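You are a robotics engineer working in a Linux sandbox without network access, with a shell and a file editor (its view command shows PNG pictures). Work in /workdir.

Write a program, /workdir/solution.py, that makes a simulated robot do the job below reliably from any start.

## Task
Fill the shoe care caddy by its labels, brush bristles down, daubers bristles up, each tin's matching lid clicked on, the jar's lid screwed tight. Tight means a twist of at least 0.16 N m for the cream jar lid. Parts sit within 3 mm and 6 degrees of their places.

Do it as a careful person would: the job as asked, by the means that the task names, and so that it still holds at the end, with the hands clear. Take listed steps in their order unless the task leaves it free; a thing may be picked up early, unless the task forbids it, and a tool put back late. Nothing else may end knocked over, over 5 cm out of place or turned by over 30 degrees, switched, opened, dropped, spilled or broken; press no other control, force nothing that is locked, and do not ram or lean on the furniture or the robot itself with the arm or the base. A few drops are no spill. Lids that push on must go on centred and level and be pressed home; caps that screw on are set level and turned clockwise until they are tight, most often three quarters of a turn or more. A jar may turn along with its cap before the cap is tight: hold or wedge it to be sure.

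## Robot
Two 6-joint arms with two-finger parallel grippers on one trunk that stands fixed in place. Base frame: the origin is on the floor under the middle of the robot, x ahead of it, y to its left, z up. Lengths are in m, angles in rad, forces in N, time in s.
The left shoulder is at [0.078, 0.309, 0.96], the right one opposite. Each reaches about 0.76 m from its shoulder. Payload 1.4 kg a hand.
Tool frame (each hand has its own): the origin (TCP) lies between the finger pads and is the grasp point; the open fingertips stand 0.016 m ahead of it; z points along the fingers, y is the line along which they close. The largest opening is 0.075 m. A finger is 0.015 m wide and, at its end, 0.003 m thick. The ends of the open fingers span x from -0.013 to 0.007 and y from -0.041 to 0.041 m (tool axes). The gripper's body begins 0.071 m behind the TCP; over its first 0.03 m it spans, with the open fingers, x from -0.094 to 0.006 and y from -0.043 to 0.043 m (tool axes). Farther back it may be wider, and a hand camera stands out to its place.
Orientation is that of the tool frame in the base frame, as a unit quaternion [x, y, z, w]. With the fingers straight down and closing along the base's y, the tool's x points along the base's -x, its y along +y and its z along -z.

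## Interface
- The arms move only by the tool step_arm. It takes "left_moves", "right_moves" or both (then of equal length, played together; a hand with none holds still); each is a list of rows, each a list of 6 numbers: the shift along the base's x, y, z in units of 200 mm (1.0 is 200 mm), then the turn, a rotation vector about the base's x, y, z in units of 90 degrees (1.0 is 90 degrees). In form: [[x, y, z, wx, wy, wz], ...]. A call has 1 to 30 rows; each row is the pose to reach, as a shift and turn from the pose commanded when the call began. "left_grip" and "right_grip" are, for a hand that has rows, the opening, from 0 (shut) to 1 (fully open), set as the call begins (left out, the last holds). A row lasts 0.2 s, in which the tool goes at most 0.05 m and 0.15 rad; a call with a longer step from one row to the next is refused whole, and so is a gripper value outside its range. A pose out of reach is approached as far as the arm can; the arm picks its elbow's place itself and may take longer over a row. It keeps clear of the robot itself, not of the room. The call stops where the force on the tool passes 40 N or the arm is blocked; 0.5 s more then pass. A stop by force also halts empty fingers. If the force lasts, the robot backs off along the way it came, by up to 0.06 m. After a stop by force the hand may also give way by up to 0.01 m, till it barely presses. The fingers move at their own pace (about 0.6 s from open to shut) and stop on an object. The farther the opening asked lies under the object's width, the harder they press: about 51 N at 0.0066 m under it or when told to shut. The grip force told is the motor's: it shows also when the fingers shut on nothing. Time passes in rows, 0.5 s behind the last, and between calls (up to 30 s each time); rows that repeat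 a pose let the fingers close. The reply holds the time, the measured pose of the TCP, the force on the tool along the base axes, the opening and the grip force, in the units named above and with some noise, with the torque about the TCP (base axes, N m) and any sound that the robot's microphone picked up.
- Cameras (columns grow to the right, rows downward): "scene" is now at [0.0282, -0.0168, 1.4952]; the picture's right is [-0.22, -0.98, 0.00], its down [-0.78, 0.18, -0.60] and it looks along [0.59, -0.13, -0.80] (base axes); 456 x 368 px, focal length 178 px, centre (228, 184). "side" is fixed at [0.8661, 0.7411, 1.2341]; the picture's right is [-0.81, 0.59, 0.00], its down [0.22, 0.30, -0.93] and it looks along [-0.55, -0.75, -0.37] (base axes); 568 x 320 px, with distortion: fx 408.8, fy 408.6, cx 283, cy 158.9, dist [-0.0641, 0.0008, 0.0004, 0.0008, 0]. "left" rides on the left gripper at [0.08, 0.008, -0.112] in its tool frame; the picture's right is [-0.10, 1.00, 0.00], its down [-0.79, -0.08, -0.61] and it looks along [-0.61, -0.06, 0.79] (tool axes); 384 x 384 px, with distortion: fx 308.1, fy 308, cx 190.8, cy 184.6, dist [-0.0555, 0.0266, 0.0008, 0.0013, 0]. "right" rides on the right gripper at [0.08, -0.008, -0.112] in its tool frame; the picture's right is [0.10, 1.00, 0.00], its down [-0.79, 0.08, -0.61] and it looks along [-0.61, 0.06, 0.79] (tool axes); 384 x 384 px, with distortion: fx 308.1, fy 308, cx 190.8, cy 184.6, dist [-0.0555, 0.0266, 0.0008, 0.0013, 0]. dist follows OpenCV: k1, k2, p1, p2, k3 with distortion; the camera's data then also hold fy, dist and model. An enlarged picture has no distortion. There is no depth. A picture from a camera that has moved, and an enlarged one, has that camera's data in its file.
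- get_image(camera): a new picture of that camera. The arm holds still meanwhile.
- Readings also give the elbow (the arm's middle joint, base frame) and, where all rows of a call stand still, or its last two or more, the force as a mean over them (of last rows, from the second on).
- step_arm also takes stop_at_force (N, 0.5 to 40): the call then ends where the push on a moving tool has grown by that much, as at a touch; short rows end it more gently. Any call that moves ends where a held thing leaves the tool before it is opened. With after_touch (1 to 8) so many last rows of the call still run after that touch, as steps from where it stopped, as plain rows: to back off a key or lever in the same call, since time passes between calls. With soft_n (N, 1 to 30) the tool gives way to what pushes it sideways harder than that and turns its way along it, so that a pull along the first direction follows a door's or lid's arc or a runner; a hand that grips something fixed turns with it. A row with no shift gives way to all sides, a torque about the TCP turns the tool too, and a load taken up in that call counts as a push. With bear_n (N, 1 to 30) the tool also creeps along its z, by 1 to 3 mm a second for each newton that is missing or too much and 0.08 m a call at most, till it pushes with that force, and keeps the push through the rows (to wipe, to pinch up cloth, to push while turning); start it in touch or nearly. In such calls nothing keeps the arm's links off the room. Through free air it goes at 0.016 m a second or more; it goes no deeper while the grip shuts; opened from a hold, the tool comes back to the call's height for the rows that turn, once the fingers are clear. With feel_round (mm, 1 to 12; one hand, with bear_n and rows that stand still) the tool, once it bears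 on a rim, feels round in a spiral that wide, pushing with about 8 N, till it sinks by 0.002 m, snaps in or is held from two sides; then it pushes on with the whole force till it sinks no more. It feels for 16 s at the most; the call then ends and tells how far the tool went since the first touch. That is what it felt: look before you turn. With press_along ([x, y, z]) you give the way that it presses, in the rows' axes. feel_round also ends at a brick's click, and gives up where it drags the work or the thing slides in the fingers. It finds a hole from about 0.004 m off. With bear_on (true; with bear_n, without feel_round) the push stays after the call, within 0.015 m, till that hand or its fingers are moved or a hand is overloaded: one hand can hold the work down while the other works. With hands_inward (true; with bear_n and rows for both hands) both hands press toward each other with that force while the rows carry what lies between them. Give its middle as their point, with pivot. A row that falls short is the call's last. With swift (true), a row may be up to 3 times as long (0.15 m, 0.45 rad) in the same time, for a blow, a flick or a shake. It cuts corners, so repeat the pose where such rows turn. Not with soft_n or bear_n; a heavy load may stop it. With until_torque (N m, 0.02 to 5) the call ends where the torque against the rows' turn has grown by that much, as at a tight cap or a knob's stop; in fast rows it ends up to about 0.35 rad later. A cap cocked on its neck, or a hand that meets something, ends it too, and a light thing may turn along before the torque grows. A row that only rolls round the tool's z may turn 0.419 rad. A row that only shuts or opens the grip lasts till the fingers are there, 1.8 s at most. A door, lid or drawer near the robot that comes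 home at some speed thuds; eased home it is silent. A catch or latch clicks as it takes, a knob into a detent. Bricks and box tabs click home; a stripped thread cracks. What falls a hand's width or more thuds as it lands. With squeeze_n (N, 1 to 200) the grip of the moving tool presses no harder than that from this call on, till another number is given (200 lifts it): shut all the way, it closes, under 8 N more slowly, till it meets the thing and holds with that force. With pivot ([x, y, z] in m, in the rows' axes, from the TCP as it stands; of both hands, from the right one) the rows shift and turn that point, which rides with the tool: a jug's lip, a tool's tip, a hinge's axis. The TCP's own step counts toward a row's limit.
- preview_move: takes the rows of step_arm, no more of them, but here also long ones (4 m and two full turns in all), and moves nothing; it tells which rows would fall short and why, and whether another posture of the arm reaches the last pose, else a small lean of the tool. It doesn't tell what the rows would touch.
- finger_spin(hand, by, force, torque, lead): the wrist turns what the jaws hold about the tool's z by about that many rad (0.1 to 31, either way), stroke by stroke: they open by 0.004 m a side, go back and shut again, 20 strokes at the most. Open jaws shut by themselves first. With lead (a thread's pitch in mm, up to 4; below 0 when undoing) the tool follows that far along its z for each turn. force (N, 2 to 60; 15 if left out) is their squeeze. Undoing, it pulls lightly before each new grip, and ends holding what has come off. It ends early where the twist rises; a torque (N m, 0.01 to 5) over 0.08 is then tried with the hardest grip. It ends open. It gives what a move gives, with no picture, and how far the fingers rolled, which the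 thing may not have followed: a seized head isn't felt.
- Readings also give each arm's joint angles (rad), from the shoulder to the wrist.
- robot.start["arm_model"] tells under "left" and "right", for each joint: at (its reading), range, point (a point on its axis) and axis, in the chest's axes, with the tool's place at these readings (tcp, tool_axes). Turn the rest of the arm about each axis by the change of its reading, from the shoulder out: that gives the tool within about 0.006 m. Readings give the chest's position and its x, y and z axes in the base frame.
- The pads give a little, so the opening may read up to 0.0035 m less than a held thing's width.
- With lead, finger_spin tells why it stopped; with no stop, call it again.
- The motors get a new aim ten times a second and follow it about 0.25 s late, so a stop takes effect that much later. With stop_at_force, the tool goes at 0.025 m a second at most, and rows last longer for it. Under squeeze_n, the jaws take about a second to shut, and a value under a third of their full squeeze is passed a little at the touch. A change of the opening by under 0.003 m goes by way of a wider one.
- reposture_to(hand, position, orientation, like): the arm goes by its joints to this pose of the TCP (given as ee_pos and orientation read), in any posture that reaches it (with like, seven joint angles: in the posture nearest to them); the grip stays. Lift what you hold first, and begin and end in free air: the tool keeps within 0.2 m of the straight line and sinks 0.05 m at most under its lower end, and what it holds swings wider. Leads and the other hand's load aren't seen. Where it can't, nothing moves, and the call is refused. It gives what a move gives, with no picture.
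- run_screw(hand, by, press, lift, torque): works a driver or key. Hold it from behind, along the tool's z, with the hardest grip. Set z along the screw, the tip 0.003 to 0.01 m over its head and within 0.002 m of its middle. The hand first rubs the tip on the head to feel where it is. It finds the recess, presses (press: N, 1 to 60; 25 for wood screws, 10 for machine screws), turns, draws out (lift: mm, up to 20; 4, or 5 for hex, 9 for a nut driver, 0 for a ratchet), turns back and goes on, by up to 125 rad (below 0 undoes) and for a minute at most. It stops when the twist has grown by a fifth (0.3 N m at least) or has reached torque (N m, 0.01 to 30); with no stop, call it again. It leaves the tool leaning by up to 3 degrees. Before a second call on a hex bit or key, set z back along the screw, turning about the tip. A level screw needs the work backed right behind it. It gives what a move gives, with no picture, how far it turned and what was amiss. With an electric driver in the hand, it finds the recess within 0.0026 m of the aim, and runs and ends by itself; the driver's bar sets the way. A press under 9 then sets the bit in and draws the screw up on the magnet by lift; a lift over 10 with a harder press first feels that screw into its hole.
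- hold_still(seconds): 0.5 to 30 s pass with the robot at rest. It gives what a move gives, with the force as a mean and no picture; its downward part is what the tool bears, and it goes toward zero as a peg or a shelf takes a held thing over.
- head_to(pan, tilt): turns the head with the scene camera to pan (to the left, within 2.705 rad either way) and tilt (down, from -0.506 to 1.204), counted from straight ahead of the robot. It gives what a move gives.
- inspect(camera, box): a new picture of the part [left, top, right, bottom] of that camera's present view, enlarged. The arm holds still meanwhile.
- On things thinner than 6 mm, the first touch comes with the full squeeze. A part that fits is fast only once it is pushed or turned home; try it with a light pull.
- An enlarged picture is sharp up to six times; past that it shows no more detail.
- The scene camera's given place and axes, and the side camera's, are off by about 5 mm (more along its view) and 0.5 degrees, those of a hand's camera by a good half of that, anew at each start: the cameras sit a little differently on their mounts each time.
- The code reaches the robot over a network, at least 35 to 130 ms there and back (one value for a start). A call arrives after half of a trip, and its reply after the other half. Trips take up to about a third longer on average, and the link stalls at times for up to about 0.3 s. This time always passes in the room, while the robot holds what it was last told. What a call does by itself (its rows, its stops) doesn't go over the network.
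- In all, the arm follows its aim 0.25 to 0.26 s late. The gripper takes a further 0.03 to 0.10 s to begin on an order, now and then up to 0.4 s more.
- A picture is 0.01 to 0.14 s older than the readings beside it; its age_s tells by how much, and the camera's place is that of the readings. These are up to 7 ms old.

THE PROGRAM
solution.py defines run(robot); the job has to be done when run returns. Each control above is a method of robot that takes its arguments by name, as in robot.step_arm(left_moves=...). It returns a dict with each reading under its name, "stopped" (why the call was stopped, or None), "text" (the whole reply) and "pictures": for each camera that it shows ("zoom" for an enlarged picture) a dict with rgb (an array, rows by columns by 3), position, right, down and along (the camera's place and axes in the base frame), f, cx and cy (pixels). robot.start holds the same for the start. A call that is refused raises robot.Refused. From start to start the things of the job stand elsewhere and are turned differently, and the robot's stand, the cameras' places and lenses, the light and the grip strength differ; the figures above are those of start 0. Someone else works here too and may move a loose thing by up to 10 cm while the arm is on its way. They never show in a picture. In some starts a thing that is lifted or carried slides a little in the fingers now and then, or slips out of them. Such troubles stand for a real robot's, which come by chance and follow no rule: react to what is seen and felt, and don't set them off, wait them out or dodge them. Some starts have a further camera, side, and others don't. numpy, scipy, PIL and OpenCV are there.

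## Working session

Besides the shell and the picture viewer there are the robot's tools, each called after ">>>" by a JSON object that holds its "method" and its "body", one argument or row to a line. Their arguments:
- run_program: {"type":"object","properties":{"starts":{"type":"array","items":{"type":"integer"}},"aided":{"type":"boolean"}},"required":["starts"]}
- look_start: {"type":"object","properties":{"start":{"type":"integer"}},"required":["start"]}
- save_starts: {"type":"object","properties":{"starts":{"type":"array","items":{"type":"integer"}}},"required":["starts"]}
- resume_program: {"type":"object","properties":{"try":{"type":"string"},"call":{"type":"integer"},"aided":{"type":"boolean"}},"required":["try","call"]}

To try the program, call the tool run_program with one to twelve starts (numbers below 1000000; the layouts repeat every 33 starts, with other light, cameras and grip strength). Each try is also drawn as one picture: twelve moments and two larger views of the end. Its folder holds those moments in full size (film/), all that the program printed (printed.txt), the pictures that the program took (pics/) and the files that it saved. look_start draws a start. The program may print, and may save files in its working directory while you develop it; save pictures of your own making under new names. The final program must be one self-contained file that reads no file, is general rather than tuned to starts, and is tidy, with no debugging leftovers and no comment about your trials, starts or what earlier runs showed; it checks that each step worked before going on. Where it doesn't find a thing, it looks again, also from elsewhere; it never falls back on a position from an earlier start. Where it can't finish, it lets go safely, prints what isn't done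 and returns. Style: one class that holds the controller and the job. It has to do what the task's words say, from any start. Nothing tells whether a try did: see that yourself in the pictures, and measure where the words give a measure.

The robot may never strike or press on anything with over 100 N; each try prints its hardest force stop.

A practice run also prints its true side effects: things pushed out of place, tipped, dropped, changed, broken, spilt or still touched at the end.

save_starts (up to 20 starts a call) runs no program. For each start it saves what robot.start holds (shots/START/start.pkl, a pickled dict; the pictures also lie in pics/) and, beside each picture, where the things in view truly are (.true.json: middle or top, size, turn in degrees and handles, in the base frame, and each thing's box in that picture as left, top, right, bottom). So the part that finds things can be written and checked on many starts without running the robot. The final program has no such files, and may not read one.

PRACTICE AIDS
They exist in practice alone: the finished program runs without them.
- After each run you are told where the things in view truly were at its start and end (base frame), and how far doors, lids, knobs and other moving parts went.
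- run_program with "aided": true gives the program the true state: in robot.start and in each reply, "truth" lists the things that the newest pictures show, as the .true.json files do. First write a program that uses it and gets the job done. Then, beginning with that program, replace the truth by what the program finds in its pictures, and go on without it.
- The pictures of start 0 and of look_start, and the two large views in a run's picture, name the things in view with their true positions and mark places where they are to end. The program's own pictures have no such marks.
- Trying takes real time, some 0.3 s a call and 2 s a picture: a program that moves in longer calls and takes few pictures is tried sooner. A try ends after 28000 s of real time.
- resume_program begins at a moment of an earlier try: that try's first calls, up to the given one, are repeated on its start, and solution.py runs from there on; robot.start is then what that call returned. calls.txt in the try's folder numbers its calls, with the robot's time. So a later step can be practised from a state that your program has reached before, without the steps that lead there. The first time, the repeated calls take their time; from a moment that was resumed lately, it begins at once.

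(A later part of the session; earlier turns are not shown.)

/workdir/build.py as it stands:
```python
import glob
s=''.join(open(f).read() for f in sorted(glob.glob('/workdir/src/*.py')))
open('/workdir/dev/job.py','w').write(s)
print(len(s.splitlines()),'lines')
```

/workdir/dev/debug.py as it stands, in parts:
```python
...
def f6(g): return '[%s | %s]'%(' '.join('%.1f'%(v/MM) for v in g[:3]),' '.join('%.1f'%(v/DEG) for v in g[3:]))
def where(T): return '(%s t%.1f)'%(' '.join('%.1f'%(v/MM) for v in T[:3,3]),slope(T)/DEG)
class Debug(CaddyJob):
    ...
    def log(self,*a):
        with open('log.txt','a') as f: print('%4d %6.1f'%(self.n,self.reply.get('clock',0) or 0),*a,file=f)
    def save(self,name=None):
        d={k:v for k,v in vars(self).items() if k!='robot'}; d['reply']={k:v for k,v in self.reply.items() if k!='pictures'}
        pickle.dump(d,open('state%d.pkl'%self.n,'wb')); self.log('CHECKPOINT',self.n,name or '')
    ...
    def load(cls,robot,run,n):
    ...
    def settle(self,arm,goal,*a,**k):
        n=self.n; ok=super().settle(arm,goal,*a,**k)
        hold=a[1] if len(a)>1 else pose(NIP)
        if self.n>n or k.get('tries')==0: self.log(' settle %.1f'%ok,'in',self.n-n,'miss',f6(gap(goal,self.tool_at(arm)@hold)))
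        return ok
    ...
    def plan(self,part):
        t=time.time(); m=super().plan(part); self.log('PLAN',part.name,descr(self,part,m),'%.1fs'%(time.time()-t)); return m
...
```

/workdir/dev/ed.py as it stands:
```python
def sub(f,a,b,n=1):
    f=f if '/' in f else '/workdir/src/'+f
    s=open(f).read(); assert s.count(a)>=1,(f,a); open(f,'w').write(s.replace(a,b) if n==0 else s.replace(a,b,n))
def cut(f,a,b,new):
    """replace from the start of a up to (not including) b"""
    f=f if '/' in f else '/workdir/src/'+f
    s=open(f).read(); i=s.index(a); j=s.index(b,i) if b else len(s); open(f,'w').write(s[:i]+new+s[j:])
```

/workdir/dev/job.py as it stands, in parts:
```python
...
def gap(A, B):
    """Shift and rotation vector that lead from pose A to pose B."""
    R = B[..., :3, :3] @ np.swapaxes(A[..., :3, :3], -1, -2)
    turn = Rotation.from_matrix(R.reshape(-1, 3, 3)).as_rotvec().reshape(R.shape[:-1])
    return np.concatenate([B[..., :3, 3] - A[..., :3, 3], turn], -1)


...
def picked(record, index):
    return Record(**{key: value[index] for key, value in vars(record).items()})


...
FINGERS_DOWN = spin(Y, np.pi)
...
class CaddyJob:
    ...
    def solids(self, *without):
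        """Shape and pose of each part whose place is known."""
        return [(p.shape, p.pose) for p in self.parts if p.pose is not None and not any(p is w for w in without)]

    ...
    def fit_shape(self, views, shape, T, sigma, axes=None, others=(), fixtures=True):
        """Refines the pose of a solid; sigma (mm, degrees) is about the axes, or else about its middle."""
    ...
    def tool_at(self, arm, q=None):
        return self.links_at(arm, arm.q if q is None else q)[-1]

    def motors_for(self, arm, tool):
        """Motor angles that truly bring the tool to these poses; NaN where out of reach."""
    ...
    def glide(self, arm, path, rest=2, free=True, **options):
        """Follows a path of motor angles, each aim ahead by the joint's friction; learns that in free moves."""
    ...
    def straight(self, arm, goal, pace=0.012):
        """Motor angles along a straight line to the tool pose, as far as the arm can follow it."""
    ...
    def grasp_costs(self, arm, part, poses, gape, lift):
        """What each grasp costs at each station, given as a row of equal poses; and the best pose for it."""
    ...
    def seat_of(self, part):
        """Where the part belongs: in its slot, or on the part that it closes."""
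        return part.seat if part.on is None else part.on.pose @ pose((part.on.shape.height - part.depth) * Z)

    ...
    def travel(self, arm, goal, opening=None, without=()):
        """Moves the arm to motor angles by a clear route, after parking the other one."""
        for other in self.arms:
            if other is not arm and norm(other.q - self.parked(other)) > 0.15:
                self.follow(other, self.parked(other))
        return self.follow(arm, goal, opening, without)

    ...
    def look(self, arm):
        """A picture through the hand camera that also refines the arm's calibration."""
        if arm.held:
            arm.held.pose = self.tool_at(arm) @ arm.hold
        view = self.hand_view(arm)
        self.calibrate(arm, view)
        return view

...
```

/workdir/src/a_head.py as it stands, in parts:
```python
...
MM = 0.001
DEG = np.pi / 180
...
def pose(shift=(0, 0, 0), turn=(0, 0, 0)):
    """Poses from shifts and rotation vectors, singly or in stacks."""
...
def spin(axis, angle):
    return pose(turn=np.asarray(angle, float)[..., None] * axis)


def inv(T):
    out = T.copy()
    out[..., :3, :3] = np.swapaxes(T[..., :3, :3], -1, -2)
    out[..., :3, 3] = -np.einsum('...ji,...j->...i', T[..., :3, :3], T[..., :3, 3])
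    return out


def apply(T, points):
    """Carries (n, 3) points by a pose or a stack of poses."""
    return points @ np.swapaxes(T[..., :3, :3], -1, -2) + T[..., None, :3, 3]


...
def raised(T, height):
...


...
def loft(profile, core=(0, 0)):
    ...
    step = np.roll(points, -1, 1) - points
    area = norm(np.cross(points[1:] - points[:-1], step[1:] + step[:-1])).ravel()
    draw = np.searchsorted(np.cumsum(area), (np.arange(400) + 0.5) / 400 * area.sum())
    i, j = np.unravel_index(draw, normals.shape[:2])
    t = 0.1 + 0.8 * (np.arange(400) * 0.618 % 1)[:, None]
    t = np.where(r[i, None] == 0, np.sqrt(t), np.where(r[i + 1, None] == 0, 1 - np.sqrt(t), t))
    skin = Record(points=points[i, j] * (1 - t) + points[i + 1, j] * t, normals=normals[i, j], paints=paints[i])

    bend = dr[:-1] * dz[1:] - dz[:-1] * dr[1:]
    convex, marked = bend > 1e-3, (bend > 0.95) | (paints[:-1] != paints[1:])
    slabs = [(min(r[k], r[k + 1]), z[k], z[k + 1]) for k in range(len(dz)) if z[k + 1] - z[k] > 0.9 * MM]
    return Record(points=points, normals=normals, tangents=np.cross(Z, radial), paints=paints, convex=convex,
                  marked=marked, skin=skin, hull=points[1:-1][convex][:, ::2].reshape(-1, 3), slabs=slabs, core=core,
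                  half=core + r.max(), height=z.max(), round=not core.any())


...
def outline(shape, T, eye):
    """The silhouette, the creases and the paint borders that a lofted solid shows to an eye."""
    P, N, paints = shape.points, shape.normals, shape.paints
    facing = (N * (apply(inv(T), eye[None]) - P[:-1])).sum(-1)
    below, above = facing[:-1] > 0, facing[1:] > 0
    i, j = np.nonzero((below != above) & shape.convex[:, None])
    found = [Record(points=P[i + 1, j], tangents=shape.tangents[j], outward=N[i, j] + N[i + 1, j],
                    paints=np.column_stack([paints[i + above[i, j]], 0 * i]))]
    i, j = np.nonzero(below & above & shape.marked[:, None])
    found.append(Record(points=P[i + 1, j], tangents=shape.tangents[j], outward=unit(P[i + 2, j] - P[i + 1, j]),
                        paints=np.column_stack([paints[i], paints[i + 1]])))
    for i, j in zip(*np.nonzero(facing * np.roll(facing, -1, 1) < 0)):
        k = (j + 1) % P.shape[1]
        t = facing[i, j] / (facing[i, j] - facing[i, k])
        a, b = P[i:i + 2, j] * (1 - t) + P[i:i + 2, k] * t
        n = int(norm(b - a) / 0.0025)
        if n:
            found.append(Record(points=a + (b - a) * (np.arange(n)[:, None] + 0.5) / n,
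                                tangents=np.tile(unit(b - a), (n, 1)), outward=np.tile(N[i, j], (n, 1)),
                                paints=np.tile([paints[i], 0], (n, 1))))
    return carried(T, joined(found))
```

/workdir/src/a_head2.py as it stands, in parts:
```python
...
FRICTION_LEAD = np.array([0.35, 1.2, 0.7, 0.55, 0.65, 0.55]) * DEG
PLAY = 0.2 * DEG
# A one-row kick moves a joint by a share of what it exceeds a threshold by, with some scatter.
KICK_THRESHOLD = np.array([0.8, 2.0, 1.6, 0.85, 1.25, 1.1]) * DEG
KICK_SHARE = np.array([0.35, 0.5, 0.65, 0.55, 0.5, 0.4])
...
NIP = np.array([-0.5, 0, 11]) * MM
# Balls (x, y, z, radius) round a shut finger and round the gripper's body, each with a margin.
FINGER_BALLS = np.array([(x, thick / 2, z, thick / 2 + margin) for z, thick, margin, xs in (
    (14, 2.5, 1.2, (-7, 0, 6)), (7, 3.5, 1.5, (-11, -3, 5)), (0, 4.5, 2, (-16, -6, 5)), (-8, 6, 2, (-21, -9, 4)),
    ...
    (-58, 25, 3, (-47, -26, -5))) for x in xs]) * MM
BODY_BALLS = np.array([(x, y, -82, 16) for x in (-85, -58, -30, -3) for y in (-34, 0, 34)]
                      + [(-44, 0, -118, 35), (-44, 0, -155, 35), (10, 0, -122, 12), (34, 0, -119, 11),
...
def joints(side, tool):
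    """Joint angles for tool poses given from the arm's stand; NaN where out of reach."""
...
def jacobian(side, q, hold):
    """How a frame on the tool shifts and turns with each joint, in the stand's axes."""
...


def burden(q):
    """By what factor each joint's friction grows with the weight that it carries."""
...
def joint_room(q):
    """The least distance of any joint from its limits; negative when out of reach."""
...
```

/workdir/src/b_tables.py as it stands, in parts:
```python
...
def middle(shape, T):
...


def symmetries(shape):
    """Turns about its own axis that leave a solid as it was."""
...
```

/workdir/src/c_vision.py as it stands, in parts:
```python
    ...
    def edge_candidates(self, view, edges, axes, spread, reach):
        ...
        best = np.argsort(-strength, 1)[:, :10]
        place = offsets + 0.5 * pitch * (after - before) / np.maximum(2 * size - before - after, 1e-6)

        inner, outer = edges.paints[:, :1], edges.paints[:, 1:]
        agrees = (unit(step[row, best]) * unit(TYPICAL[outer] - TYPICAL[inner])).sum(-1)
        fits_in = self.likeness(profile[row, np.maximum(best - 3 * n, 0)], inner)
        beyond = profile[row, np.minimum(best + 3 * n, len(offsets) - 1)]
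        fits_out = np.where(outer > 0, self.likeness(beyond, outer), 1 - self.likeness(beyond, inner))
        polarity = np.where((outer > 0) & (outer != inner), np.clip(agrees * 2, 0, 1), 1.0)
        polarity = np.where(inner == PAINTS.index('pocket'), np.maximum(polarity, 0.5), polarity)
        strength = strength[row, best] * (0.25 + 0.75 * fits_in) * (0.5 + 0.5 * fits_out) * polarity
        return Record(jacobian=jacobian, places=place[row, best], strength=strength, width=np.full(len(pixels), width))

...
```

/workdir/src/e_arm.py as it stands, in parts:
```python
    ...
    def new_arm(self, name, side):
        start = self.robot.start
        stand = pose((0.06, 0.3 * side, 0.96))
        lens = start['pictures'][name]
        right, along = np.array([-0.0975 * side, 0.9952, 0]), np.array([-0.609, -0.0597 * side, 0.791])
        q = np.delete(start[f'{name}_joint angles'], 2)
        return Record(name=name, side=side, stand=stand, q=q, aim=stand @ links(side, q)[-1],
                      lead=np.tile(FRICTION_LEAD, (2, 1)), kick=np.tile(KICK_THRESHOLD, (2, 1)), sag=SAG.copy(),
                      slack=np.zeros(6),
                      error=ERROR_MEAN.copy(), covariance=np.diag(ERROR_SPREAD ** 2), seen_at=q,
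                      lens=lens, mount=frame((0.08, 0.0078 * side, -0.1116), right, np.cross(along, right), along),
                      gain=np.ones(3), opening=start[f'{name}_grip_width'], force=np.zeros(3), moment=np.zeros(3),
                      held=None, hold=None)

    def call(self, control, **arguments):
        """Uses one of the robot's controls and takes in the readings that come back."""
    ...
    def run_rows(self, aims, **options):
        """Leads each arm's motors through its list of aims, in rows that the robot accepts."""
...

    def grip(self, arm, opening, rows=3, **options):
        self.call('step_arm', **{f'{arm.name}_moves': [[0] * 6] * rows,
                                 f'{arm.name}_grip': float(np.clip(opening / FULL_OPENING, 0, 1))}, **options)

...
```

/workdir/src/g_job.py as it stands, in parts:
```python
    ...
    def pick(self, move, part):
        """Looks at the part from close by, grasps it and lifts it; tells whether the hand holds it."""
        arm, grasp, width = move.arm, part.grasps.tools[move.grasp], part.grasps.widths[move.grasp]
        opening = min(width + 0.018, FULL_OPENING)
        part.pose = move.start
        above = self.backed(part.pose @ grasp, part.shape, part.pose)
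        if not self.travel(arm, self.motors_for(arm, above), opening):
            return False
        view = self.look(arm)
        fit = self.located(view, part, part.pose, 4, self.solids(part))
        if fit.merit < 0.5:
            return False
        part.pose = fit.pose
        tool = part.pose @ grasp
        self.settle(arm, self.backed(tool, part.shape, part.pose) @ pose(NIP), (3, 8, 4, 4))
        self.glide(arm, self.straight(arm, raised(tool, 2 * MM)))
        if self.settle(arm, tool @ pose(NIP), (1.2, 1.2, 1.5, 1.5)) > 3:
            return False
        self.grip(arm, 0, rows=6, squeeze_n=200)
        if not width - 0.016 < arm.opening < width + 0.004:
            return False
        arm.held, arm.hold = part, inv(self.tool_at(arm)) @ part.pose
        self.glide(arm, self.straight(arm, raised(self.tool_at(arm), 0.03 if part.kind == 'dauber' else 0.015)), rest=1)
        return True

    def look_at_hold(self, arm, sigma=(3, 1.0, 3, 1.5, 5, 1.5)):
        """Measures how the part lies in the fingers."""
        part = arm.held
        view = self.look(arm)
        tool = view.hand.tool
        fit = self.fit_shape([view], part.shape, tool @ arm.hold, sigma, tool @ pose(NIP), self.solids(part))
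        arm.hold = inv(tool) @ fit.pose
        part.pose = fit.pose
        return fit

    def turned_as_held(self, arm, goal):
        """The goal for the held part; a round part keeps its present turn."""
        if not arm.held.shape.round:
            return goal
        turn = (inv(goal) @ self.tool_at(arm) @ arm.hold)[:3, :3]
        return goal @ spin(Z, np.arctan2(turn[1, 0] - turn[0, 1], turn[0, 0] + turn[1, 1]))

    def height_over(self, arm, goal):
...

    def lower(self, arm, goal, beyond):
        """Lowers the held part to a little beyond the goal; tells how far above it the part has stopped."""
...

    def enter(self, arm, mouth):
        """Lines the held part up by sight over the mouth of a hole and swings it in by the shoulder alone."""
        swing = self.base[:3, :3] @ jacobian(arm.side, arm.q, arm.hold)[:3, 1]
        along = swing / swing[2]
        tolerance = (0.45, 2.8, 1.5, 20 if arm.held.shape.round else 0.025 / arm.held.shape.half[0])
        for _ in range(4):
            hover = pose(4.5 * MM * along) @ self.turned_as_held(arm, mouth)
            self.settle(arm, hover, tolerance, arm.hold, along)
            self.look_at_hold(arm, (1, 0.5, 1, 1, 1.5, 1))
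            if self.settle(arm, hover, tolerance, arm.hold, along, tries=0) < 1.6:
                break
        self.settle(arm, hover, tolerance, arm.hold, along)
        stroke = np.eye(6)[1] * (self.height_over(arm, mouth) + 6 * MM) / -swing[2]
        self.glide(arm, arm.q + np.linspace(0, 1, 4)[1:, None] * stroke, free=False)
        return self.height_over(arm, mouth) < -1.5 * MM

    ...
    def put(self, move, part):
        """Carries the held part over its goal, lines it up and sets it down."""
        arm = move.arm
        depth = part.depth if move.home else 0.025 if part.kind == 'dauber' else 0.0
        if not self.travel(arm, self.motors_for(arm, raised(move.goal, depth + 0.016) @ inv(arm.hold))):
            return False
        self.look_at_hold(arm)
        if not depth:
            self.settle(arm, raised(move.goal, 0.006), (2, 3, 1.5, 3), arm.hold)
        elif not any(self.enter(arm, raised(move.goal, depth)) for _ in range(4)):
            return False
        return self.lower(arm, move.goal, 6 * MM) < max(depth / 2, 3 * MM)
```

View /workdir/v.png

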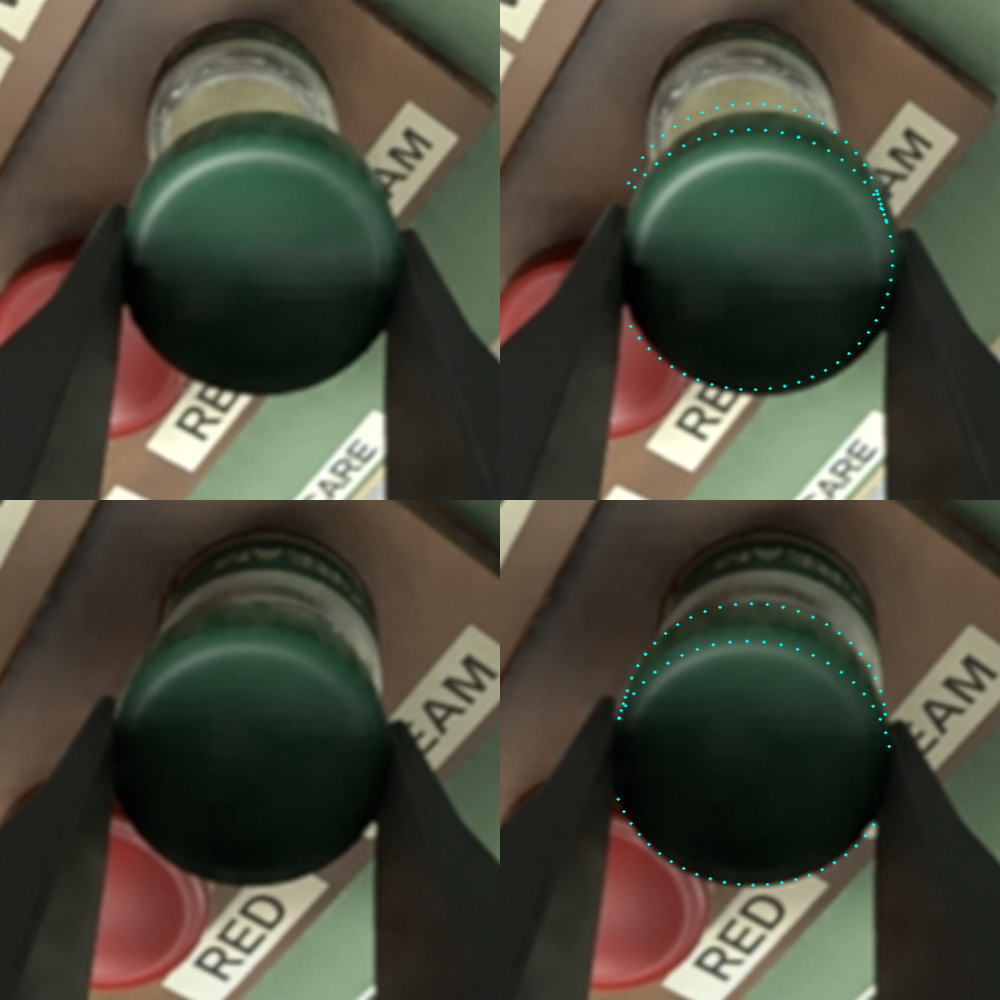

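```bash
cd /workdir && PYTHONPATH=dev python - <<'EOF'
from ed import *
sub('a_head.py',"""    bend = dr[:-1] * dz[1:] - dz[:-1] * dr[1:]
    convex, marked = bend > 1e-3, (bend > 0.95) | (paints[:-1] != paints[1:])
""","""    convex = dr[:-1] * dz[1:] - dz[:-1] * dr[1:] > 1e-3
""")
sub('a_head.py',"convex=convex,\n                  marked=marked, skin=skin,","convex=convex,\n                  skin=skin,")
sub('a_head.py',"below & above & shape.marked[:, None]","below & above & (paints[:-1] != paints[1:])[:, None]")
sub('a_head.py',"The silhouette, the creases and the paint borders","The silhouette and the paint borders")
sub('c_vision.py',"polarity = np.where((outer > 0) & (outer != inner), np.clip","polarity = np.where(outer > 0, np.clip")
EOF
python build.py; cp solution.py dev/s_cap.py
cat > solution.py <<'EOF'
import sys; sys.path.insert(0,'/workdir/dev')
from debug import *
def run(robot):
    J=Debug.load(robot,'024_start3',355); arm=J.arms[1]
    E=np.array([.028,-.150,.042])
    for tag,yaw,op,ds in (('-x',90,.02,(10,15,21,28,36)),('y',0,.03,(18,21,25,30)),('+x',-90,.02,(6,9))):
        R=spin(Z,yaw*DEG)@FINGERS_DOWN
        for i,d in enumerate(ds):
            if tag=='+x': R=spin(X,-25*DEG)@spin(Z,yaw*DEG)@FINGERS_DOWN if 0 else R
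            top=pose(E+[0,-d*MM,.022])@R
            if i==0:
                q=J.motors_for(arm,raised(top,.03))
                if not J.travel(arm,q,op): J.log('no travel',tag,q/DEG); break
                J.look(arm)
            J.glide(arm,J.straight(arm,top)); J.settle(arm,top,(1,2,1,1),np.eye(4))
            depth={'-x':(d-8)*1.45+4+8,'y':(d-15-2)*4+12,'+x':20}[tag]+8
            J.glide(arm,J.straight(arm,raised(top,-min(depth,52)*MM),.003),free=False)
            T=J.tool_at(arm); L=apply(inv(T),E+np.array([[-.02,0,0],[.02,0,0]]))
            k=1 if tag!='y' else 0
            pt=L[0]+(L[1]-L[0])*(0-L[0,k])/(L[1,k]-L[0,k])
            J.log('PROBE',tag,d,'edge in tool',pt/MM,'open',arm.opening/MM,'short',(T[2,3]-top[2,3])/MM+min(depth,52),'F',arm.force)
            J.glide(arm,J.straight(arm,top))
EOF
```

```text
1370 lines
```

>>> {"method": "resume_program", "body": {
  "try": "024_start3",
  "call": 355
}}

```text
start 3: the program ran to its end; ended at 685 s after 50 calls; force stops 0; side effects: none; picture: runs/028_start3/film.png
truly, at the start (base frame, m): black wax tin middle [0.316, 0.099, 0.775], turned -11.0 degrees; brown wax tin middle [0.364, 0.274, 0.771], turned 45.0 degrees; red wax tin middle [0.426, 0.119, 0.775], turned 89.0 degrees; shoe cream jar middle [0.448, 0.233, 0.787], turned -59.0 degrees; horsehair brush middle [0.438, -0.499, 0.779], turned -72.0 degrees; suede block middle [0.255, -0.542, 0.778], turned 139.0 degrees; black dauber middle [0.395, 0.04, 0.811], turned -90.0 degrees; white dauber middle [0.282, 0.033, 0.811], turned 179.0 degrees; black wax lid middle [0.445, -0.385, 0.769], turned -90.0 degrees; brown wax lid middle [0.219, -0.32, 0.765], turned -163.0 degrees; red wax lid middle [0.345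, -0.496, 0.769], turned 35.0 degrees; cream jar lid middle [0.241, 0.271, 0.764], turned -61.0 degrees; shoe care caddy middle [0.385, -0.15, 0.782], turned -90.0 degrees; shoe care work board middle [0.365, -0.15, 0.768], turned -90.0 degrees; loose side post middle [0.661, -0.105, 0.926], turned -112.0 degrees; lower side post middle [0.641, -0.2, 0.832], turned -88.0 degrees
truly, at the end (base frame, m): black wax tin middle [0.349, -0.039, 0.785], turned -14.0 degrees; brown wax tin middle [0.349, -0.112, 0.785], turned -96.0 degrees; shoe cream jar middle [0.349, -0.262, 0.797], turned -105.0 degrees; horsehair brush middle [0.447, -0.069, 0.789], turned 90.0 degrees; suede block middle [0.449, -0.172, 0.788], turned -90.0 degrees; black dauber middle [0.395, 0.04, 0.811], turned -90.0 degrees; white dauber middle [0.282, 0.033, 0.811], turned 179.0 degrees; black wax lid middle [0.445, -0.385, 0.769], turned -90.0 degrees; brown wax lid middle [0.219, -0.32, 0.765], turned -163.0 degrees; red wax lid middle [0.349, -0.187, 0.794], turned 89.0 degrees; cream jar lid middle [0.267, -0.169, 0.769], turned 59.0 degrees; shoe care caddy middle [0.385, -0.15, 0.782], turned -90.0 degrees; shoe care work board middle [0.365, -0.15, 0.768], turned -90.0 degrees; lower side post middle [0.641, -0.2, 0.832], turned -88.0 degrees; leather loafer middle [0.649, -0.489, 0.819], turned -50.0 degrees; shoe cleaner spray bottle middle [0.596, -0.564, 0.872], turned -174.0 degrees
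```

```bash
cd /workdir && grep -e PROBE -e 'no travel' -e CALL runs/028*/log.txt | cut -c1-200
```

```text
 360  592.5 PROBE -x 10 edge in tool [-13.2    0.     7.15] open 19.599999999999998 short 8.338583402720369 F [-2.  -0.2  4.2]
 364  599.9 PROBE -x 15 edge in tool [-16.42   0.     3.42] open 19.7 short 11.650293440192758 F [-0.7  0.1  5.8]
 367  607.1 PROBE -x 21 edge in tool [-22.71   0.    -3.59] open 19.7 short 13.410178634460777 F [-1.8  0.3  6.9]
 372  616.9 PROBE -x 28 edge in tool [-33.71   0.   -17.4 ] open 19.599999999999998 short 10.162827331625408 F [-1.  -2.2  5.8]
 378  628.0 PROBE -x 36 edge in tool [-39.54   0.   -22.24] open 19.7 short 8.917013768603127 F [-0.5 -1.1  5.2]
 383  639.1 PROBE y 18 edge in tool [ 0.   20.24 -2.09] open 29.499999999999996 short 0.1404960900099148 F [0.  0.  0.4]
 387  646.7 PROBE y 21 edge in tool [ 0.   21.98 -9.57] open 29.4 short 4.5060319104239 F [-0.8  0.6  3. ]
 391  655.6 PROBE y 25 edge in tool [  0.    27.64 -25.6 ] open 29.499999999999996 short 4.882347824154635 F [-1.6 -0.7  3.2]
 394  663.9 PROBE y 30 edge in tool [  0.    30.32 -25.36] open 29.499999999999996 short 4.568825576861677 F [-3.7  0.4  2.4]
 400  676.1 PROBE +x 6 edge in tool [ 5.1   0.   15.38] open 19.099999999999998 short 21.305155131856438 F [-1.6 -1.6 13. ]
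 404  683.1 PROBE +x 9 edge in tool [ 9.13  0.   -5.42] open 19.7 short 0.554760692020313 F [-2.3  0.1 -0.5]
```

```bash
cd /workdir
PYTHONPATH=dev python - <<'EOF'
from ed import *
cut('a_head2.py',"FINGER_BALLS =","BODY_BALLS =","""FINGER_BALLS = np.array([(x, thick / 2, z, thick / 2 + margin) for z, thick, margin, back in (
    (14, 2.5, 1.2, -7), (10, 3, 1.5, -9), (6, 3.7, 1.8, -12), (2, 4.5, 2, -15), (-2.5, 5.5, 2, -18), (-7, 6.7, 2, -21),
    (-12, 8.3, 2.5, -24.5), (-17, 10, 2.5, -28), (-23, 12, 3, -32), (-30, 14, 3, -38), (-38, 17, 3, -44),
    (-47, 21, 3, -50), (-58, 25, 3, -59)) for x in np.linspace(back, 7 - thick / 2, 3)]) * MM
""")
sub('a_head2.py',"PLAY = 0.2 * DEG\n","PLAY = 0.2 * DEG\nSTIFFNESS = np.array([80, 85, 95, 25, 13, 10])\n")
cut('g_job.py',"    def look_at_hold","    def turned_as_held",'''    def look_at_hold(self, arm):
        """Measures how the part lies in the fingers: as it was taken, unless the picture shows that it slid."""
        part = arm.held
        view = self.look(arm)
        tool = view.hand.tool
        pitch = 0.25 if part.shape.height < 0.02 else 1.2
        fit, slid = (self.fit_shape([view], part.shape, tool @ arm.taken, sigma, tool @ pose(NIP), self.solids(part))
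                     for sigma in ((1.5, 1, 1.5, 0.4, pitch, 1), (6, 1, 6, 0.6, 7, 1.5)))
        if slid.support > fit.support + 0.08:
            fit, arm.taken = slid, inv(tool) @ slid.pose
        arm.hold, part.pose = inv(tool) @ fit.pose, fit.pose
        return fit

''')
sub('g_job.py',"self.look_at_hold(arm, (1, 0.5, 1, 1, 1.5, 1))","self.look_at_hold(arm)")
sub('g_job.py',"""        arm.held, arm.hold = part, inv(self.tool_at(arm)) @ part.pose
""","""        hold = inv(self.tool_at(arm)) @ part.pose
        across = hold[:3, :3] @ grasp[:3, 1]
        if part.shape.round:
            across = Y - hold[1, 2] * hold[:3, 2]
        hold = pose(NIP, np.cross(across, Y)) @ pose(-NIP) @ hold
        arm.hold = arm.taken = pose(-middle(part.shape, hold)[1] * Y) @ hold
        arm.held = part
""")
sub('e_arm.py',"held=None, hold=None)","held=None, hold=None, taken=None)")
sub('e_arm.py',"    def grip(self",'''    def bear(self, arm, poses, force, **options):
        """Leads the held part through poses at which it is in touch, while it presses down with a force."""
        path = self.motors_for(arm, poses @ inv(arm.hold))
        push = np.array([-force * jacobian(arm.side, q, arm.hold)[2] for q in path]) / STIFFNESS
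        heading = np.sign(np.diff(np.vstack([arm.q, path]), axis=0)) * (abs(path[-1] - arm.q) > 0.3 * DEG)
        aims = path + push + heading * arm.lead.mean(0) * burden(path)
        return self.run_rows([(arm, [*aims, aims[-1], aims[-1]])], **options)

    def grip(self''')
EOF
python build.py
cat > solution.py <<'EOF'
import sys; sys.path.insert(0,'/workdir/dev')
from debug import *
def run(robot):
    J=Debug.load(robot,'024_start3',355)
    P={p.name:p for p in J.parts}; p=P['jar lid']; arm=J.arms[1]
    p.grasps=picked(p.grasps,abs(np.degrees(np.arctan2(-p.grasps.tools[:,2,0],-p.grasps.tools[:,2,2]))-10)<1)
    m=J.plan(p); J.log(J.pick(m,p))
    seat=J.seat_of(p)
    opts=raised(seat@symmetries(p.shape),.03)@inv(arm.hold); Q=J.motors_for(arm,opts)
    k=np.argmin(np.where(joint_room(Q)>.1,Q[:,5],9)); goal=seat@symmetries(p.shape)[k]
    J.travel(arm,J.motors_for(arm,raised(goal,.03)@inv(arm.hold)))
    J.look_at_hold(arm)
    J.enter(arm,raised(goal,p.depth)); J.save()
    def report(tag,pic=False):
        aim=joints(arm.side,inv(arm.stand)@arm.aim); F,M=arm.force,arm.moment; h=J.reply.get('heard'); t=''
        if pic:
            J.call('inspect',camera='scene',box=[0,0,456,368]); t=[(J.truth[n]['centre'][2],J.truth[n]['tilt'],J.truth[n]['yaw']) for n in ('shoe cream jar','cream jar lid')]
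        J.log(tag,'lag',((aim-arm.q)/DEG).round(1),'F',F,M,f6(gap(goal,J.tool_at(arm)@arm.hold)),'J6 %.0f'%(arm.q[5]/DEG),h or '',t)
    report('entered',1)
    J.lower(arm,goal,0); report('lowered',1)
    goal=J.turned_as_held(arm,goal)
    J.bear(arm,raised(goal,J.height_over(arm,goal))[None],8); report('F8',1); J.save()
    for a in range(0,200,20):
        J.bear(arm,raised(goal,J.height_over(arm,goal))@spin(Z,-(a+np.arange(1,5)*5)*DEG),8); report('a%d'%(a+20),1)
    J.save()
EOF
```

```text
1388 lines
```

>>> {"method": "resume_program", "body": {
  "try": "024_start3",
  "call": 355,
  "aided": true
}}

```text
start 3: the program crashed; ended at 599 s after 5 calls; force stops 0; side effects: none; picture: runs/029_start3/film.png
truly, at the start (base frame, m): black wax tin middle [0.316, 0.099, 0.775], turned -11.0 degrees; brown wax tin middle [0.364, 0.274, 0.771], turned 45.0 degrees; red wax tin middle [0.426, 0.119, 0.775], turned 89.0 degrees; shoe cream jar middle [0.448, 0.233, 0.787], turned -59.0 degrees; horsehair brush middle [0.438, -0.499, 0.779], turned -72.0 degrees; suede block middle [0.255, -0.542, 0.778], turned 139.0 degrees; black dauber middle [0.395, 0.04, 0.811], turned -90.0 degrees; white dauber middle [0.282, 0.033, 0.811], turned 179.0 degrees; black wax lid middle [0.445, -0.385, 0.769], turned -90.0 degrees; brown wax lid middle [0.219, -0.32, 0.765], turned -163.0 degrees; red wax lid middle [0.345, -0.496, 0.769], turned 35.0 degrees; cream jar lid middle [0.241, 0.271, 0.764], turned -61.0 degrees; shoe care caddy middle [0.385, -0.15, 0.782], turned -90.0 degrees; shoe care work board middle [0.365, -0.15, 0.768], turned -90.0 degrees; loose side post middle [0.661, -0.105, 0.926], turned -112.0 degrees; lower side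 post middle [0.641, -0.2, 0.832], turned -88.0 degrees
truly, at the end (base frame, m): black wax tin middle [0.349, -0.039, 0.785], turned -14.0 degrees; brown wax tin middle [0.349, -0.112, 0.785], turned -96.0 degrees; red wax tin middle [0.349, -0.187, 0.785], turned 59.0 degrees; shoe cream jar middle [0.349, -0.262, 0.797], turned -105.0 degrees; horsehair brush middle [0.447, -0.069, 0.789], turned 90.0 degrees; suede block middle [0.449, -0.172, 0.788], turned -90.0 degrees; black dauber middle [0.395, 0.04, 0.811], turned -90.0 degrees; white dauber middle [0.282, 0.033, 0.811], turned 179.0 degrees; black wax lid middle [0.445, -0.385, 0.769], turned -90.0 degrees; brown wax lid middle [0.219, -0.32, 0.765], turned -163.0 degrees; red wax lid middle [0.349, -0.187, 0.794], turned 89.0 degrees; cream jar lid middle [0.267, -0.169, 0.769], turned 59.0 degrees; shoe care caddy middle [0.385, -0.15, 0.782], turned -90.0 degrees; shoe care work board middle [0.365, -0.15, 0.768], turned -90.0 degrees; lower side post middle [0.641, -0.2, 0.832], turned -88.0 degrees; loose side post middle [0.661, -0.105, 0.926], turned -112.0 degrees
truly, parts that move: spray trigger turns from 0 (shut) to 20 (open) degrees: -0 at the start, -0 to -0 on the way, -0 at the end
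Traceback (most recent call last):
  File "solution.py", line 12, in run
    J.look_at_hold(arm)
    ~~~~~~~~~~~~~~^^^^^
  File "/workdir/dev/debug.py", line 63, in look_at_hold
    h=arm.hold; fit=super().look_at_hold(arm,*a,**k)
                    ~~~~~~~~~~~~~~~~~~~~^^^^^^^^^^^^
  File "/workdir/dev/job.py", line 1329, in look_at_hold
    pitch = 0.25 if part.shape.height < 0.02 else 1.2
                    ^^^^^^^^^^
AttributeError: 'NoneType' object has no attribute 'shape'
```

```bash
cd /workdir && grep -v -e follow -e ' cal ' -e '^ \[' runs/029*/log.txt | cut -c1-260
```

```text
 355  581.8 PLAN jar lid lr4.5@10(-60,270,t0) 0.2s
 357  590.8 False
```

```bash
cd /workdir && sed -i 's/-p.grasps.tools\[:,2,2\]))-10)<1)/-p.grasps.tools[:,2,2])))<11)/' solution.py && sed -i 's/m=J.plan(p); J.log(J.pick(m,p))/m=J.plan(p); assert m.home; assert J.pick(m,p)/' solution.py && cat > dev/q.py <<'EOF'
from debug import *
J=Debug.load(None,'024_start3',355); p=[q for q in J.parts if q.name=='jar lid'][0]
pit=np.degrees(np.arctan2(-p.grasps.tools[:,2,0],-p.grasps.tools[:,2,2])).round()
c,k=J.grasp_costs(J.arms[1],p,(p.pose@symmetries(p.shape))[None],.018,.015)
print([(a,round(b,2)) for a,b in zip(pit,c[0]) if b<9])
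EOF
cd /tmp && python /workdir/dev/q.py
```

```text
[(np.float64(-10.0), np.float64(0.6)), (np.float64(-10.0), np.float64(0.32))]
```

>>> {"method": "resume_program", "body": {
  "try": "024_start3",
  "call": 355,
  "aided": true
}}

```text
start 3: the program ran to its end; ended at 624 s after 37 calls; force stops 0; side effects: cream lid is still touched; picture: runs/030_start3/film.png
truly, at the start (base frame, m): black wax tin middle [0.316, 0.099, 0.775], turned -11.0 degrees; brown wax tin middle [0.364, 0.274, 0.771], turned 45.0 degrees; red wax tin middle [0.426, 0.119, 0.775], turned 89.0 degrees; shoe cream jar middle [0.448, 0.233, 0.787], turned -59.0 degrees; horsehair brush middle [0.438, -0.499, 0.779], turned -72.0 degrees; suede block middle [0.255, -0.542, 0.778], turned 139.0 degrees; black dauber middle [0.395, 0.04, 0.811], turned -90.0 degrees; white dauber middle [0.282, 0.033, 0.811], turned 179.0 degrees; black wax lid middle [0.445, -0.385, 0.769], turned -90.0 degrees; brown wax lid middle [0.219, -0.32, 0.765], turned -163.0 degrees; red wax lid middle [0.345, -0.496, 0.769], turned 35.0 degrees; cream jar lid middle [0.241, 0.271, 0.764], turned -61.0 degrees; shoe care caddy middle [0.385, -0.15, 0.782], turned -90.0 degrees; shoe care work board middle [0.365, -0.15, 0.768], turned -90.0 degrees; loose side post middle [0.661, -0.105, 0.926], turned -112.0 degrees; lower side post middle [0.641, -0.2, 0.832], turned -88.0 degrees
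truly, at the end (base frame, m): black wax tin middle [0.349, -0.039, 0.785], turned -14.0 degrees; brown wax tin middle [0.349, -0.112, 0.785], turned -96.0 degrees; shoe cream jar middle [0.349, -0.261, 0.797], turned -115.0 degrees; horsehair brush middle [0.447, -0.069, 0.789], turned 90.0 degrees; suede block middle [0.449, -0.172, 0.788], turned -90.0 degrees; black dauber middle [0.395, 0.04, 0.811], turned -90.0 degrees; white dauber middle [0.282, 0.033, 0.811], turned 179.0 degrees; black wax lid middle [0.445, -0.385, 0.769], turned -90.0 degrees; brown wax lid middle [0.219, -0.32, 0.765], turned -163.0 degrees; red wax lid middle [0.349, -0.187, 0.794], turned 89.0 degrees; cream jar lid middle [0.349, -0.262, 0.821], turned -21.0 degrees; shoe care caddy middle [0.385, -0.15, 0.782], turned -90.0 degrees; shoe care work board middle [0.365, -0.15, 0.768], turned -90.0 degrees; lower side post middle [0.641, -0.2, 0.832], turned -88.0 degrees; loose side post middle [0.661, -0.105, 0.926], turned -112.0 degrees; shoe brush middle [0.757, -0.24, 0.761], turned 1.0 degrees
```

```bash
cd /workdir && grep -v -e follow -e ' cal ' -e '^ \[' runs/030*/log.txt | cut -c1-260
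```

```text
 355  581.8 PLAN jar lid rH0.5@-10 0.0s
 357  584.9  located jar lid merit 1.49 sup 0.66 n 68 [2.0 -0.4 -1.1 | -0.9 -0.6 -0.0] (-117.9 -19.1 -0.7 t0.7)
 359  587.9  settle 0.7 in 1 miss [-0.8 -0.3 -0.6 | -0.1 0.1 0.0]
 360  589.9  grip 0.0 -> 45.1 49.9
 364  598.7  hold jar lid sup 0.56 n 53 change [-0.6 0.3 0.1 | 0.3 -0.1 0.1] (-37.4 -110.1 81.3 t0.5) true [ -37. -111.   90.] t1 y178.0 est-true [-0.5  0.9 -0.7]
 365  600.5  settle 0.3 in 1 miss [0.0 0.2 0.2 | 0.2 0.0 0.1]
 366  600.5  hold jar lid sup 0.64 n 52 change [-0.2 -0.1 0.3 | -0.2 0.0 -0.0] (-34.4 -110.6 66.6 t0.2) true [ -34. -111.   76.] t1 y178.0 est-true [-0.4  0.4 -1.4]
 366  600.5  settle 0.8 in 0 miss [0.2 -0.3 -0.2 | -0.0 0.2 0.0]
 367  602.4  enter True [-1.2 -0.8 -5.2 | -0.7 1.8 0.2] F [-0.8  0.4 -1.1]
 367  602.4 CHECKPOINT 367 
 368  602.4 entered lag [ 0.  -0.1 -0.2  0.3  0.  -0. ] F [-0.8  0.4 -1.1] [-0.04 -0.02  0.01] [-1.2 -0.8 5.8 | -0.7 1.8 0.2] J6 -99  [(0.797, 0, -105.0), (0.827, 2, 178.0)]
 369  604.1  lower stopped 1.1 above (-36.6 -110.8 52.4 t0.1) F [-0.6 -0.8  0.6] [-0.01  0.03  0.02]
 370  604.1 lowered lag [-0.   0.1 -0.2 -0.3  0.  -0. ] F [-0.6 -0.8  0.6] [-0.01  0.03  0.02] [-0.1 0.2 1.1 | 0.1 -0.1 0.2] J6 -99  [(0.797, 1, -105.0), (0.823, 1, 179.0)]
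 372  605.3 F8 lag [-0.1  1.4  0.7  0.5 -1.9 -0. ] F [-0.6 -0.3  4.1] [-0.04 -0.02 -0.01] [-1.2 0.6 0.2 | 0.4 0.2 -0.1] J6 -99  [(0.797, 0, -105.0), (0.823, 1, 179.0)]
 372  605.3 CHECKPOINT 372 
 374  607.2 a20 lag [-0.6  2.   0.5 -0.1 -2.   1. ] F [-2.9 -0.3  7.1] [ 0.05 -0.05  0.06] [-0.3 1.0 -0.0 | -0.1 0.5 -19.6] J6 -79  [(0.797, 1, -106.0), (0.823, 1, 159.0)]
 376  609.0 a40 lag [-0.5  2.1  0.5 -0.5 -2.3  0.8] F [-4.2  0.1  7.2] [ 0.05 -0.2   0.06] [-0.1 1.3 -0.3 | 0.1 0.6 -39.9] J6 -61  [(0.797, 1, -107.0), (0.823, 1, 139.0)]
 378  610.9 a60 lag [-0.6  2.4  0.2 -0.6 -2.1  1.1] F [-3.6 -0.2  8.3] [ 0.02 -0.22  0.11] [0.4 1.2 -0.4 | 0.0 0.3 -59.4] J6 -44  [(0.797, 1, -108.0), (0.822, 1, 119.0)]
 380  612.8 a80 lag [-0.6  2.5  0.1 -0.8 -1.6  0.8] F [-3.6  0.9  6.5] [-0.03 -0.12  0.07] [0.2 0.8 -0.3 | -0.1 0.2 -79.6] J6 -27  [(0.797, 1, -109.0), (0.822, 1, 99.0)]
 382  614.6 a100 lag [-0.5  2.3  0.3 -1.1 -0.9  0.8] F [-4.1  0.   6. ] [-0.04 -0.17  0.1 ] [0.5 0.5 -0.7 | -0.2 0.4 -99.8] J6 -11  [(0.797, 1, -109.0), (0.822, 1, 79.0)]
 384  616.5 a120 lag [-0.5 -0.1  1.2 -2.1 -0.4  0.5] F [4.8 1.6 4.6] [-0.15 -0.02  0.06] [1.2 0.1 -0.5 | 0.3 -0.2 -120.0] J6 5  [(0.797, 0, -110.0), (0.822, 1, 59.0)]
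 386  618.3 a140 lag [-0.5  0.   0.9 -1.7  0.1  0.7] F [4.  1.2 4. ] [-0.04  0.04  0.09] [0.8 -0.9 -0.9 | 0.4 -0.4 -139.9] J6 20  [(0.797, 1, -111.0), (0.822, 1, 39.0)]
 388  620.2 a160 lag [-0.5 -0.2  1.4 -1.9  0.6  0.8] F [4.5 1.2 4.2] [-0.12  0.    0.09] [1.3 -1.6 -1.0 | 0.2 -0.6 -159.7] J6 36  [(0.797, 0, -113.0), (0.821, 1, 19.0)]
 390  622.1 a180 lag [-0.5  0.1  1.3 -1.4  1.   0.7] F [5.5 0.6 4.8] [-0.09  0.12  0.13] [0.9 -1.9 -1.2 | 0.4 -0.9 -179.8] J6 53  [(0.797, 0, -114.0), (0.821, 1, -1.0)]
 392  624.0 a200 lag [-0.4  0.3  1.2 -0.8  1.1  0.7] F [ 4.7 -0.2  3.8] [-0.1   0.14  0.07] [0.3 -2.6 -1.5 | -0.6 0.9 160.1] J6 72  [(0.797, 1, -115.0), (0.821, 1, -21.0)]
 392  624.0 CHECKPOINT 392 
```

```bash
cd /workdir && cat > solution.py <<'EOF'
import sys; sys.path.insert(0,'/workdir/dev')
from debug import *
def run(robot):
    J=Debug.load(robot,'030_start3',392)
    P={p.name:p for p in J.parts}; p=P['jar lid']; arm=J.arms[1]
    goal=J.turned_as_held(arm,J.seat_of(p)); goal=raised(goal,J.height_over(arm,goal))
    J.run_rows([(arm,[arm.q]*2)]); J.grip(arm,.07)
    J.glide(arm,J.motors_for(arm,goal@spin(Z,np.linspace(0,200,26)[1:]*DEG)@inv(arm.hold)))
    goal=goal@spin(Z,200*DEG)
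    J.settle(arm,goal,(1,1.5,1,10),arm.hold); J.grip(arm,0,rows=6)
    def report(tag,pic=False):
        aim=joints(arm.side,inv(arm.stand)@arm.aim); F,M=arm.force,arm.moment; h=J.reply.get('heard'); t=''
        if pic:
            J.call('inspect',camera='scene',box=[0,0,456,368]); t=[(J.truth[n]['centre'][2],J.truth[n]['tilt'],J.truth[n]['yaw']) for n in ('shoe cream jar','cream jar lid')]
        J.log(tag,'lag',((aim-arm.q)/DEG).round(1),'F',F,M,f6(gap(goal,J.tool_at(arm)@arm.hold)),'J6 %.0f'%(arm.q[5]/DEG),h or '',t)
    report('regripped',1); J.save()
    for a,F in zip(range(0,200,20),(8,8,8,8,8,8,8,16,16,28)):
        J.bear(arm,raised(goal,J.height_over(arm,goal))@spin(Z,-(a+np.arange(1,5)*5)*DEG),F); report('a%d'%(a+20),1)
    J.save()
EOF
```

```text
(no output)
```

>>> {"method": "resume_program", "body": {
  "try": "030_start3",
  "call": 392,
  "aided": true
}}

```text
start 3: the program ran to its end; ended at 656 s after 27 calls; force stops 0; side effects: cream lid is still touched; picture: runs/031_start3/film.png
truly, at the start (base frame, m): black wax tin middle [0.316, 0.099, 0.775], turned -11.0 degrees; brown wax tin middle [0.364, 0.274, 0.771], turned 45.0 degrees; red wax tin middle [0.426, 0.119, 0.775], turned 89.0 degrees; shoe cream jar middle [0.448, 0.233, 0.787], turned -59.0 degrees; horsehair brush middle [0.438, -0.499, 0.779], turned -72.0 degrees; suede block middle [0.255, -0.542, 0.778], turned 139.0 degrees; black dauber middle [0.395, 0.04, 0.811], turned -90.0 degrees; white dauber middle [0.282, 0.033, 0.811], turned 179.0 degrees; black wax lid middle [0.445, -0.385, 0.769], turned -90.0 degrees; brown wax lid middle [0.219, -0.32, 0.765], turned -163.0 degrees; red wax lid middle [0.345, -0.496, 0.769], turned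 35.0 degrees; cream jar lid middle [0.241, 0.271, 0.764], turned -61.0 degrees; shoe care caddy middle [0.385, -0.15, 0.782], turned -90.0 degrees; shoe care work board middle [0.365, -0.15, 0.768], turned -90.0 degrees; loose side post middle [0.661, -0.105, 0.926], turned -112.0 degrees; lower side post middle [0.641, -0.2, 0.832], turned -88.0 degrees
truly, at the end (base frame, m): black wax tin middle [0.349, -0.039, 0.785], turned -14.0 degrees; brown wax tin middle [0.349, -0.112, 0.785], turned -96.0 degrees; shoe cream jar middle [0.348, -0.262, 0.797], turned -147.0 degrees; horsehair brush middle [0.447, -0.069, 0.789], turned 90.0 degrees; suede block middle [0.449, -0.172, 0.788], turned -90.0 degrees; black dauber middle [0.395, 0.04, 0.811], turned -90.0 degrees; white dauber middle [0.282, 0.033, 0.811], turned 179.0 degrees; black wax lid middle [0.445, -0.385, 0.769], turned -90.0 degrees; brown wax lid middle [0.219, -0.32, 0.765], turned -163.0 degrees; red wax lid middle [0.349, -0.187, 0.794], turned 89.0 degrees; cream jar lid middle [0.348, -0.262, 0.819], turned 140.0 degrees; shoe care caddy middle [0.385, -0.15, 0.782], turned -90.0 degrees; shoe care work board middle [0.365, -0.15, 0.768], turned -90.0 degrees; lower side post middle [0.641, -0.2, 0.832], turned -88.0 degrees; loose side post middle [0.661, -0.105, 0.926], turned -112.0 degrees; shoe brush middle [0.757, -0.24, 0.761], turned 1.0 degrees
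```

```bash
cd /workdir && grep -v -e follow -e ' cal ' -e '^ \[' runs/031*/log.txt | cut -c1-260
```

```text
 394  626.5  grip 70.0 -> 70.0 0.1
 397  635.0  settle 0.2 in 1 miss [0.2 -0.1 0.1 | 0.2 0.2 -0.2]
 398  637.2  grip 0.0 -> 44.9 49.7
 399  637.2 regripped lag [ 0.  -0.2 -0.2 -0.2 -0.  -0. ] F [-0.6 -0.6  0.2] [-0.01 -0.01 -0.02] [0.0 -0.2 0.1 | 0.2 0.2 -0.2] J6 -99  [(0.797, 0, -115.0), (0.821, 0, -21.0)]
 399  637.2 CHECKPOINT 399 
 401  639.1 a20 lag [-0.2  2.   0.3  0.1 -2.   0.8] F [-3.5 -0.8  7.6] [ 0.13 -0.09  0.08] [-0.3 1.0 -1.0 | 0.1 0.4 -19.9] J6 -79  [(0.797, 0, -117.0), (0.821, 0, -41.0)]
 403  640.9 a40 lag [-0.6  2.3  0.2 -0.3 -2.4  0.8] F [-2.   0.5  8.3] [ 0.06 -0.09  0.08] [0.1 1.8 -1.4 | 0.2 0.4 -39.8] J6 -61  [(0.797, 0, -118.0), (0.821, 0, -61.0)]
 405  642.8 a60 lag [-0.6  2.2  0.5 -0.9 -2.   0.7] F [-3.6  0.   7.9] [ 0.05 -0.14  0.1 ] [0.6 1.6 -1.6 | -0.1 0.4 -59.8] J6 -44  [(0.797, 0, -119.0), (0.82, 0, -81.0)]
 407  644.7 a80 lag [-0.6  2.2  0.5 -1.2 -1.5  0.8] F [-4.2 -0.6  6.9] [ 0.03 -0.21  0.08] [0.7 1.4 -1.6 | -0.2 0.4 -79.7] J6 -27  [(0.797, 0, -120.0), (0.82, 0, -101.0)]
 409  646.6 a100 lag [-0.5  2.3  0.3 -1.1 -0.8  1.1] F [-3.8  0.6  7.7] [-0.05 -0.18  0.09] [1.0 0.7 -1.7 | -0.0 0.4 -99.5] J6 -12  [(0.797, 0, -120.0), (0.82, 0, -121.0)]
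 411  648.4 a120 lag [-0.4 -0.2  1.4 -1.5 -0.2  1.2] F [5.8 1.1 3.9] [-0.07  0.05  0.09] [1.5 -0.3 -1.5 | 0.3 0.1 -119.6] J6 4  [(0.797, 0, -121.0), (0.82, 0, -141.0)]
 413  650.3 a140 lag [-0.2 -0.2  1.3 -1.8  0.2  1.3] F [5.2 0.7 4.1] [-0.04  0.08  0.11] [1.7 -2.1 -1.9 | 0.4 -0.2 -139.5] J6 20  [(0.797, 0, -125.0), (0.82, 0, -161.0)]
 415  652.1 a160 lag [-0.3  1.3  2.  -2.5  2.   1.4] F [5.6 0.4 9.8] [0.01 0.16 0.13] [1.4 -3.2 -3.1 | 0.5 -0.9 -159.2] J6 36  [(0.797, 0, -125.0), (0.819, 0, 179.0)]
 417  654.0 a180 lag [-0.3  1.4  2.2 -2.1  2.9  1.5] F [ 4.9 -1.4 10.7] [-0.01  0.19  0.23] [0.7 -3.9 -3.4 | 0.5 -1.1 -179.2] J6 53  [(0.797, 0, -136.0), (0.819, 0, 159.0)]
 419  655.9 a200 lag [-0.3  3.4  3.6 -1.8  7.   1.9] F [ 2.5 -1.4 21.8] [0.02 0.17 0.32] [-2.5 -5.1 -5.8 | -0.0 1.7 161.4] J6 70  [(0.797, 0, -147.0), (0.819, 0, 140.0)]
 419  655.9 CHECKPOINT 419 
```

```bash
cd /workdir && cat > solution.py <<'EOF'
import sys; sys.path.insert(0,'/workdir/dev')
from debug import *
def run(robot):
    J=Debug.load(robot,'031_start3',399)
    P={p.name:p for p in J.parts}; p=P['jar lid']; arm=J.arms[1]
    goal=J.turned_as_held(arm,J.seat_of(p)); goal=raised(goal,J.height_over(arm,goal))
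    def report(tag,pic=False):
        aim=joints(arm.side,inv(arm.stand)@arm.aim); F,M=arm.force,arm.moment; h=J.reply.get('heard'); t=''
        if pic:
            J.call('inspect',camera='scene',box=[0,0,456,368]); a,b=[J.truth[n] for n in ('shoe cream jar','cream jar lid')]; t=(a['tilt'],a['yaw'],b['centre'][2],'rel',(a['yaw']-b['yaw']+284-180)%360+180)
        J.log(tag,'lag',((aim-arm.q)/DEG).round(1),'F',F,'Mz',M[2],f6(gap(goal,J.tool_at(arm)@arm.hold)),h or '',t)
    a0=0
    for a,F in ((60,8),(80,20),(90,32),(100,32),(115,32),(130,32),(145,32),(160,32),(180,32),(200,32),(197,32),(194,32),(190,32),(185,32),(175,32),(165,32),(150,32),(130,32),(110,32)):
        n=max(2,abs(a-a0)//5)
        J.bear(arm,raised(goal,J.height_over(arm,goal))@spin(Z,-np.linspace(a0,a,n+1)[1:]*DEG),F); report('a%d'%a,1); a0=a
EOF
```

```text
(no output)
```

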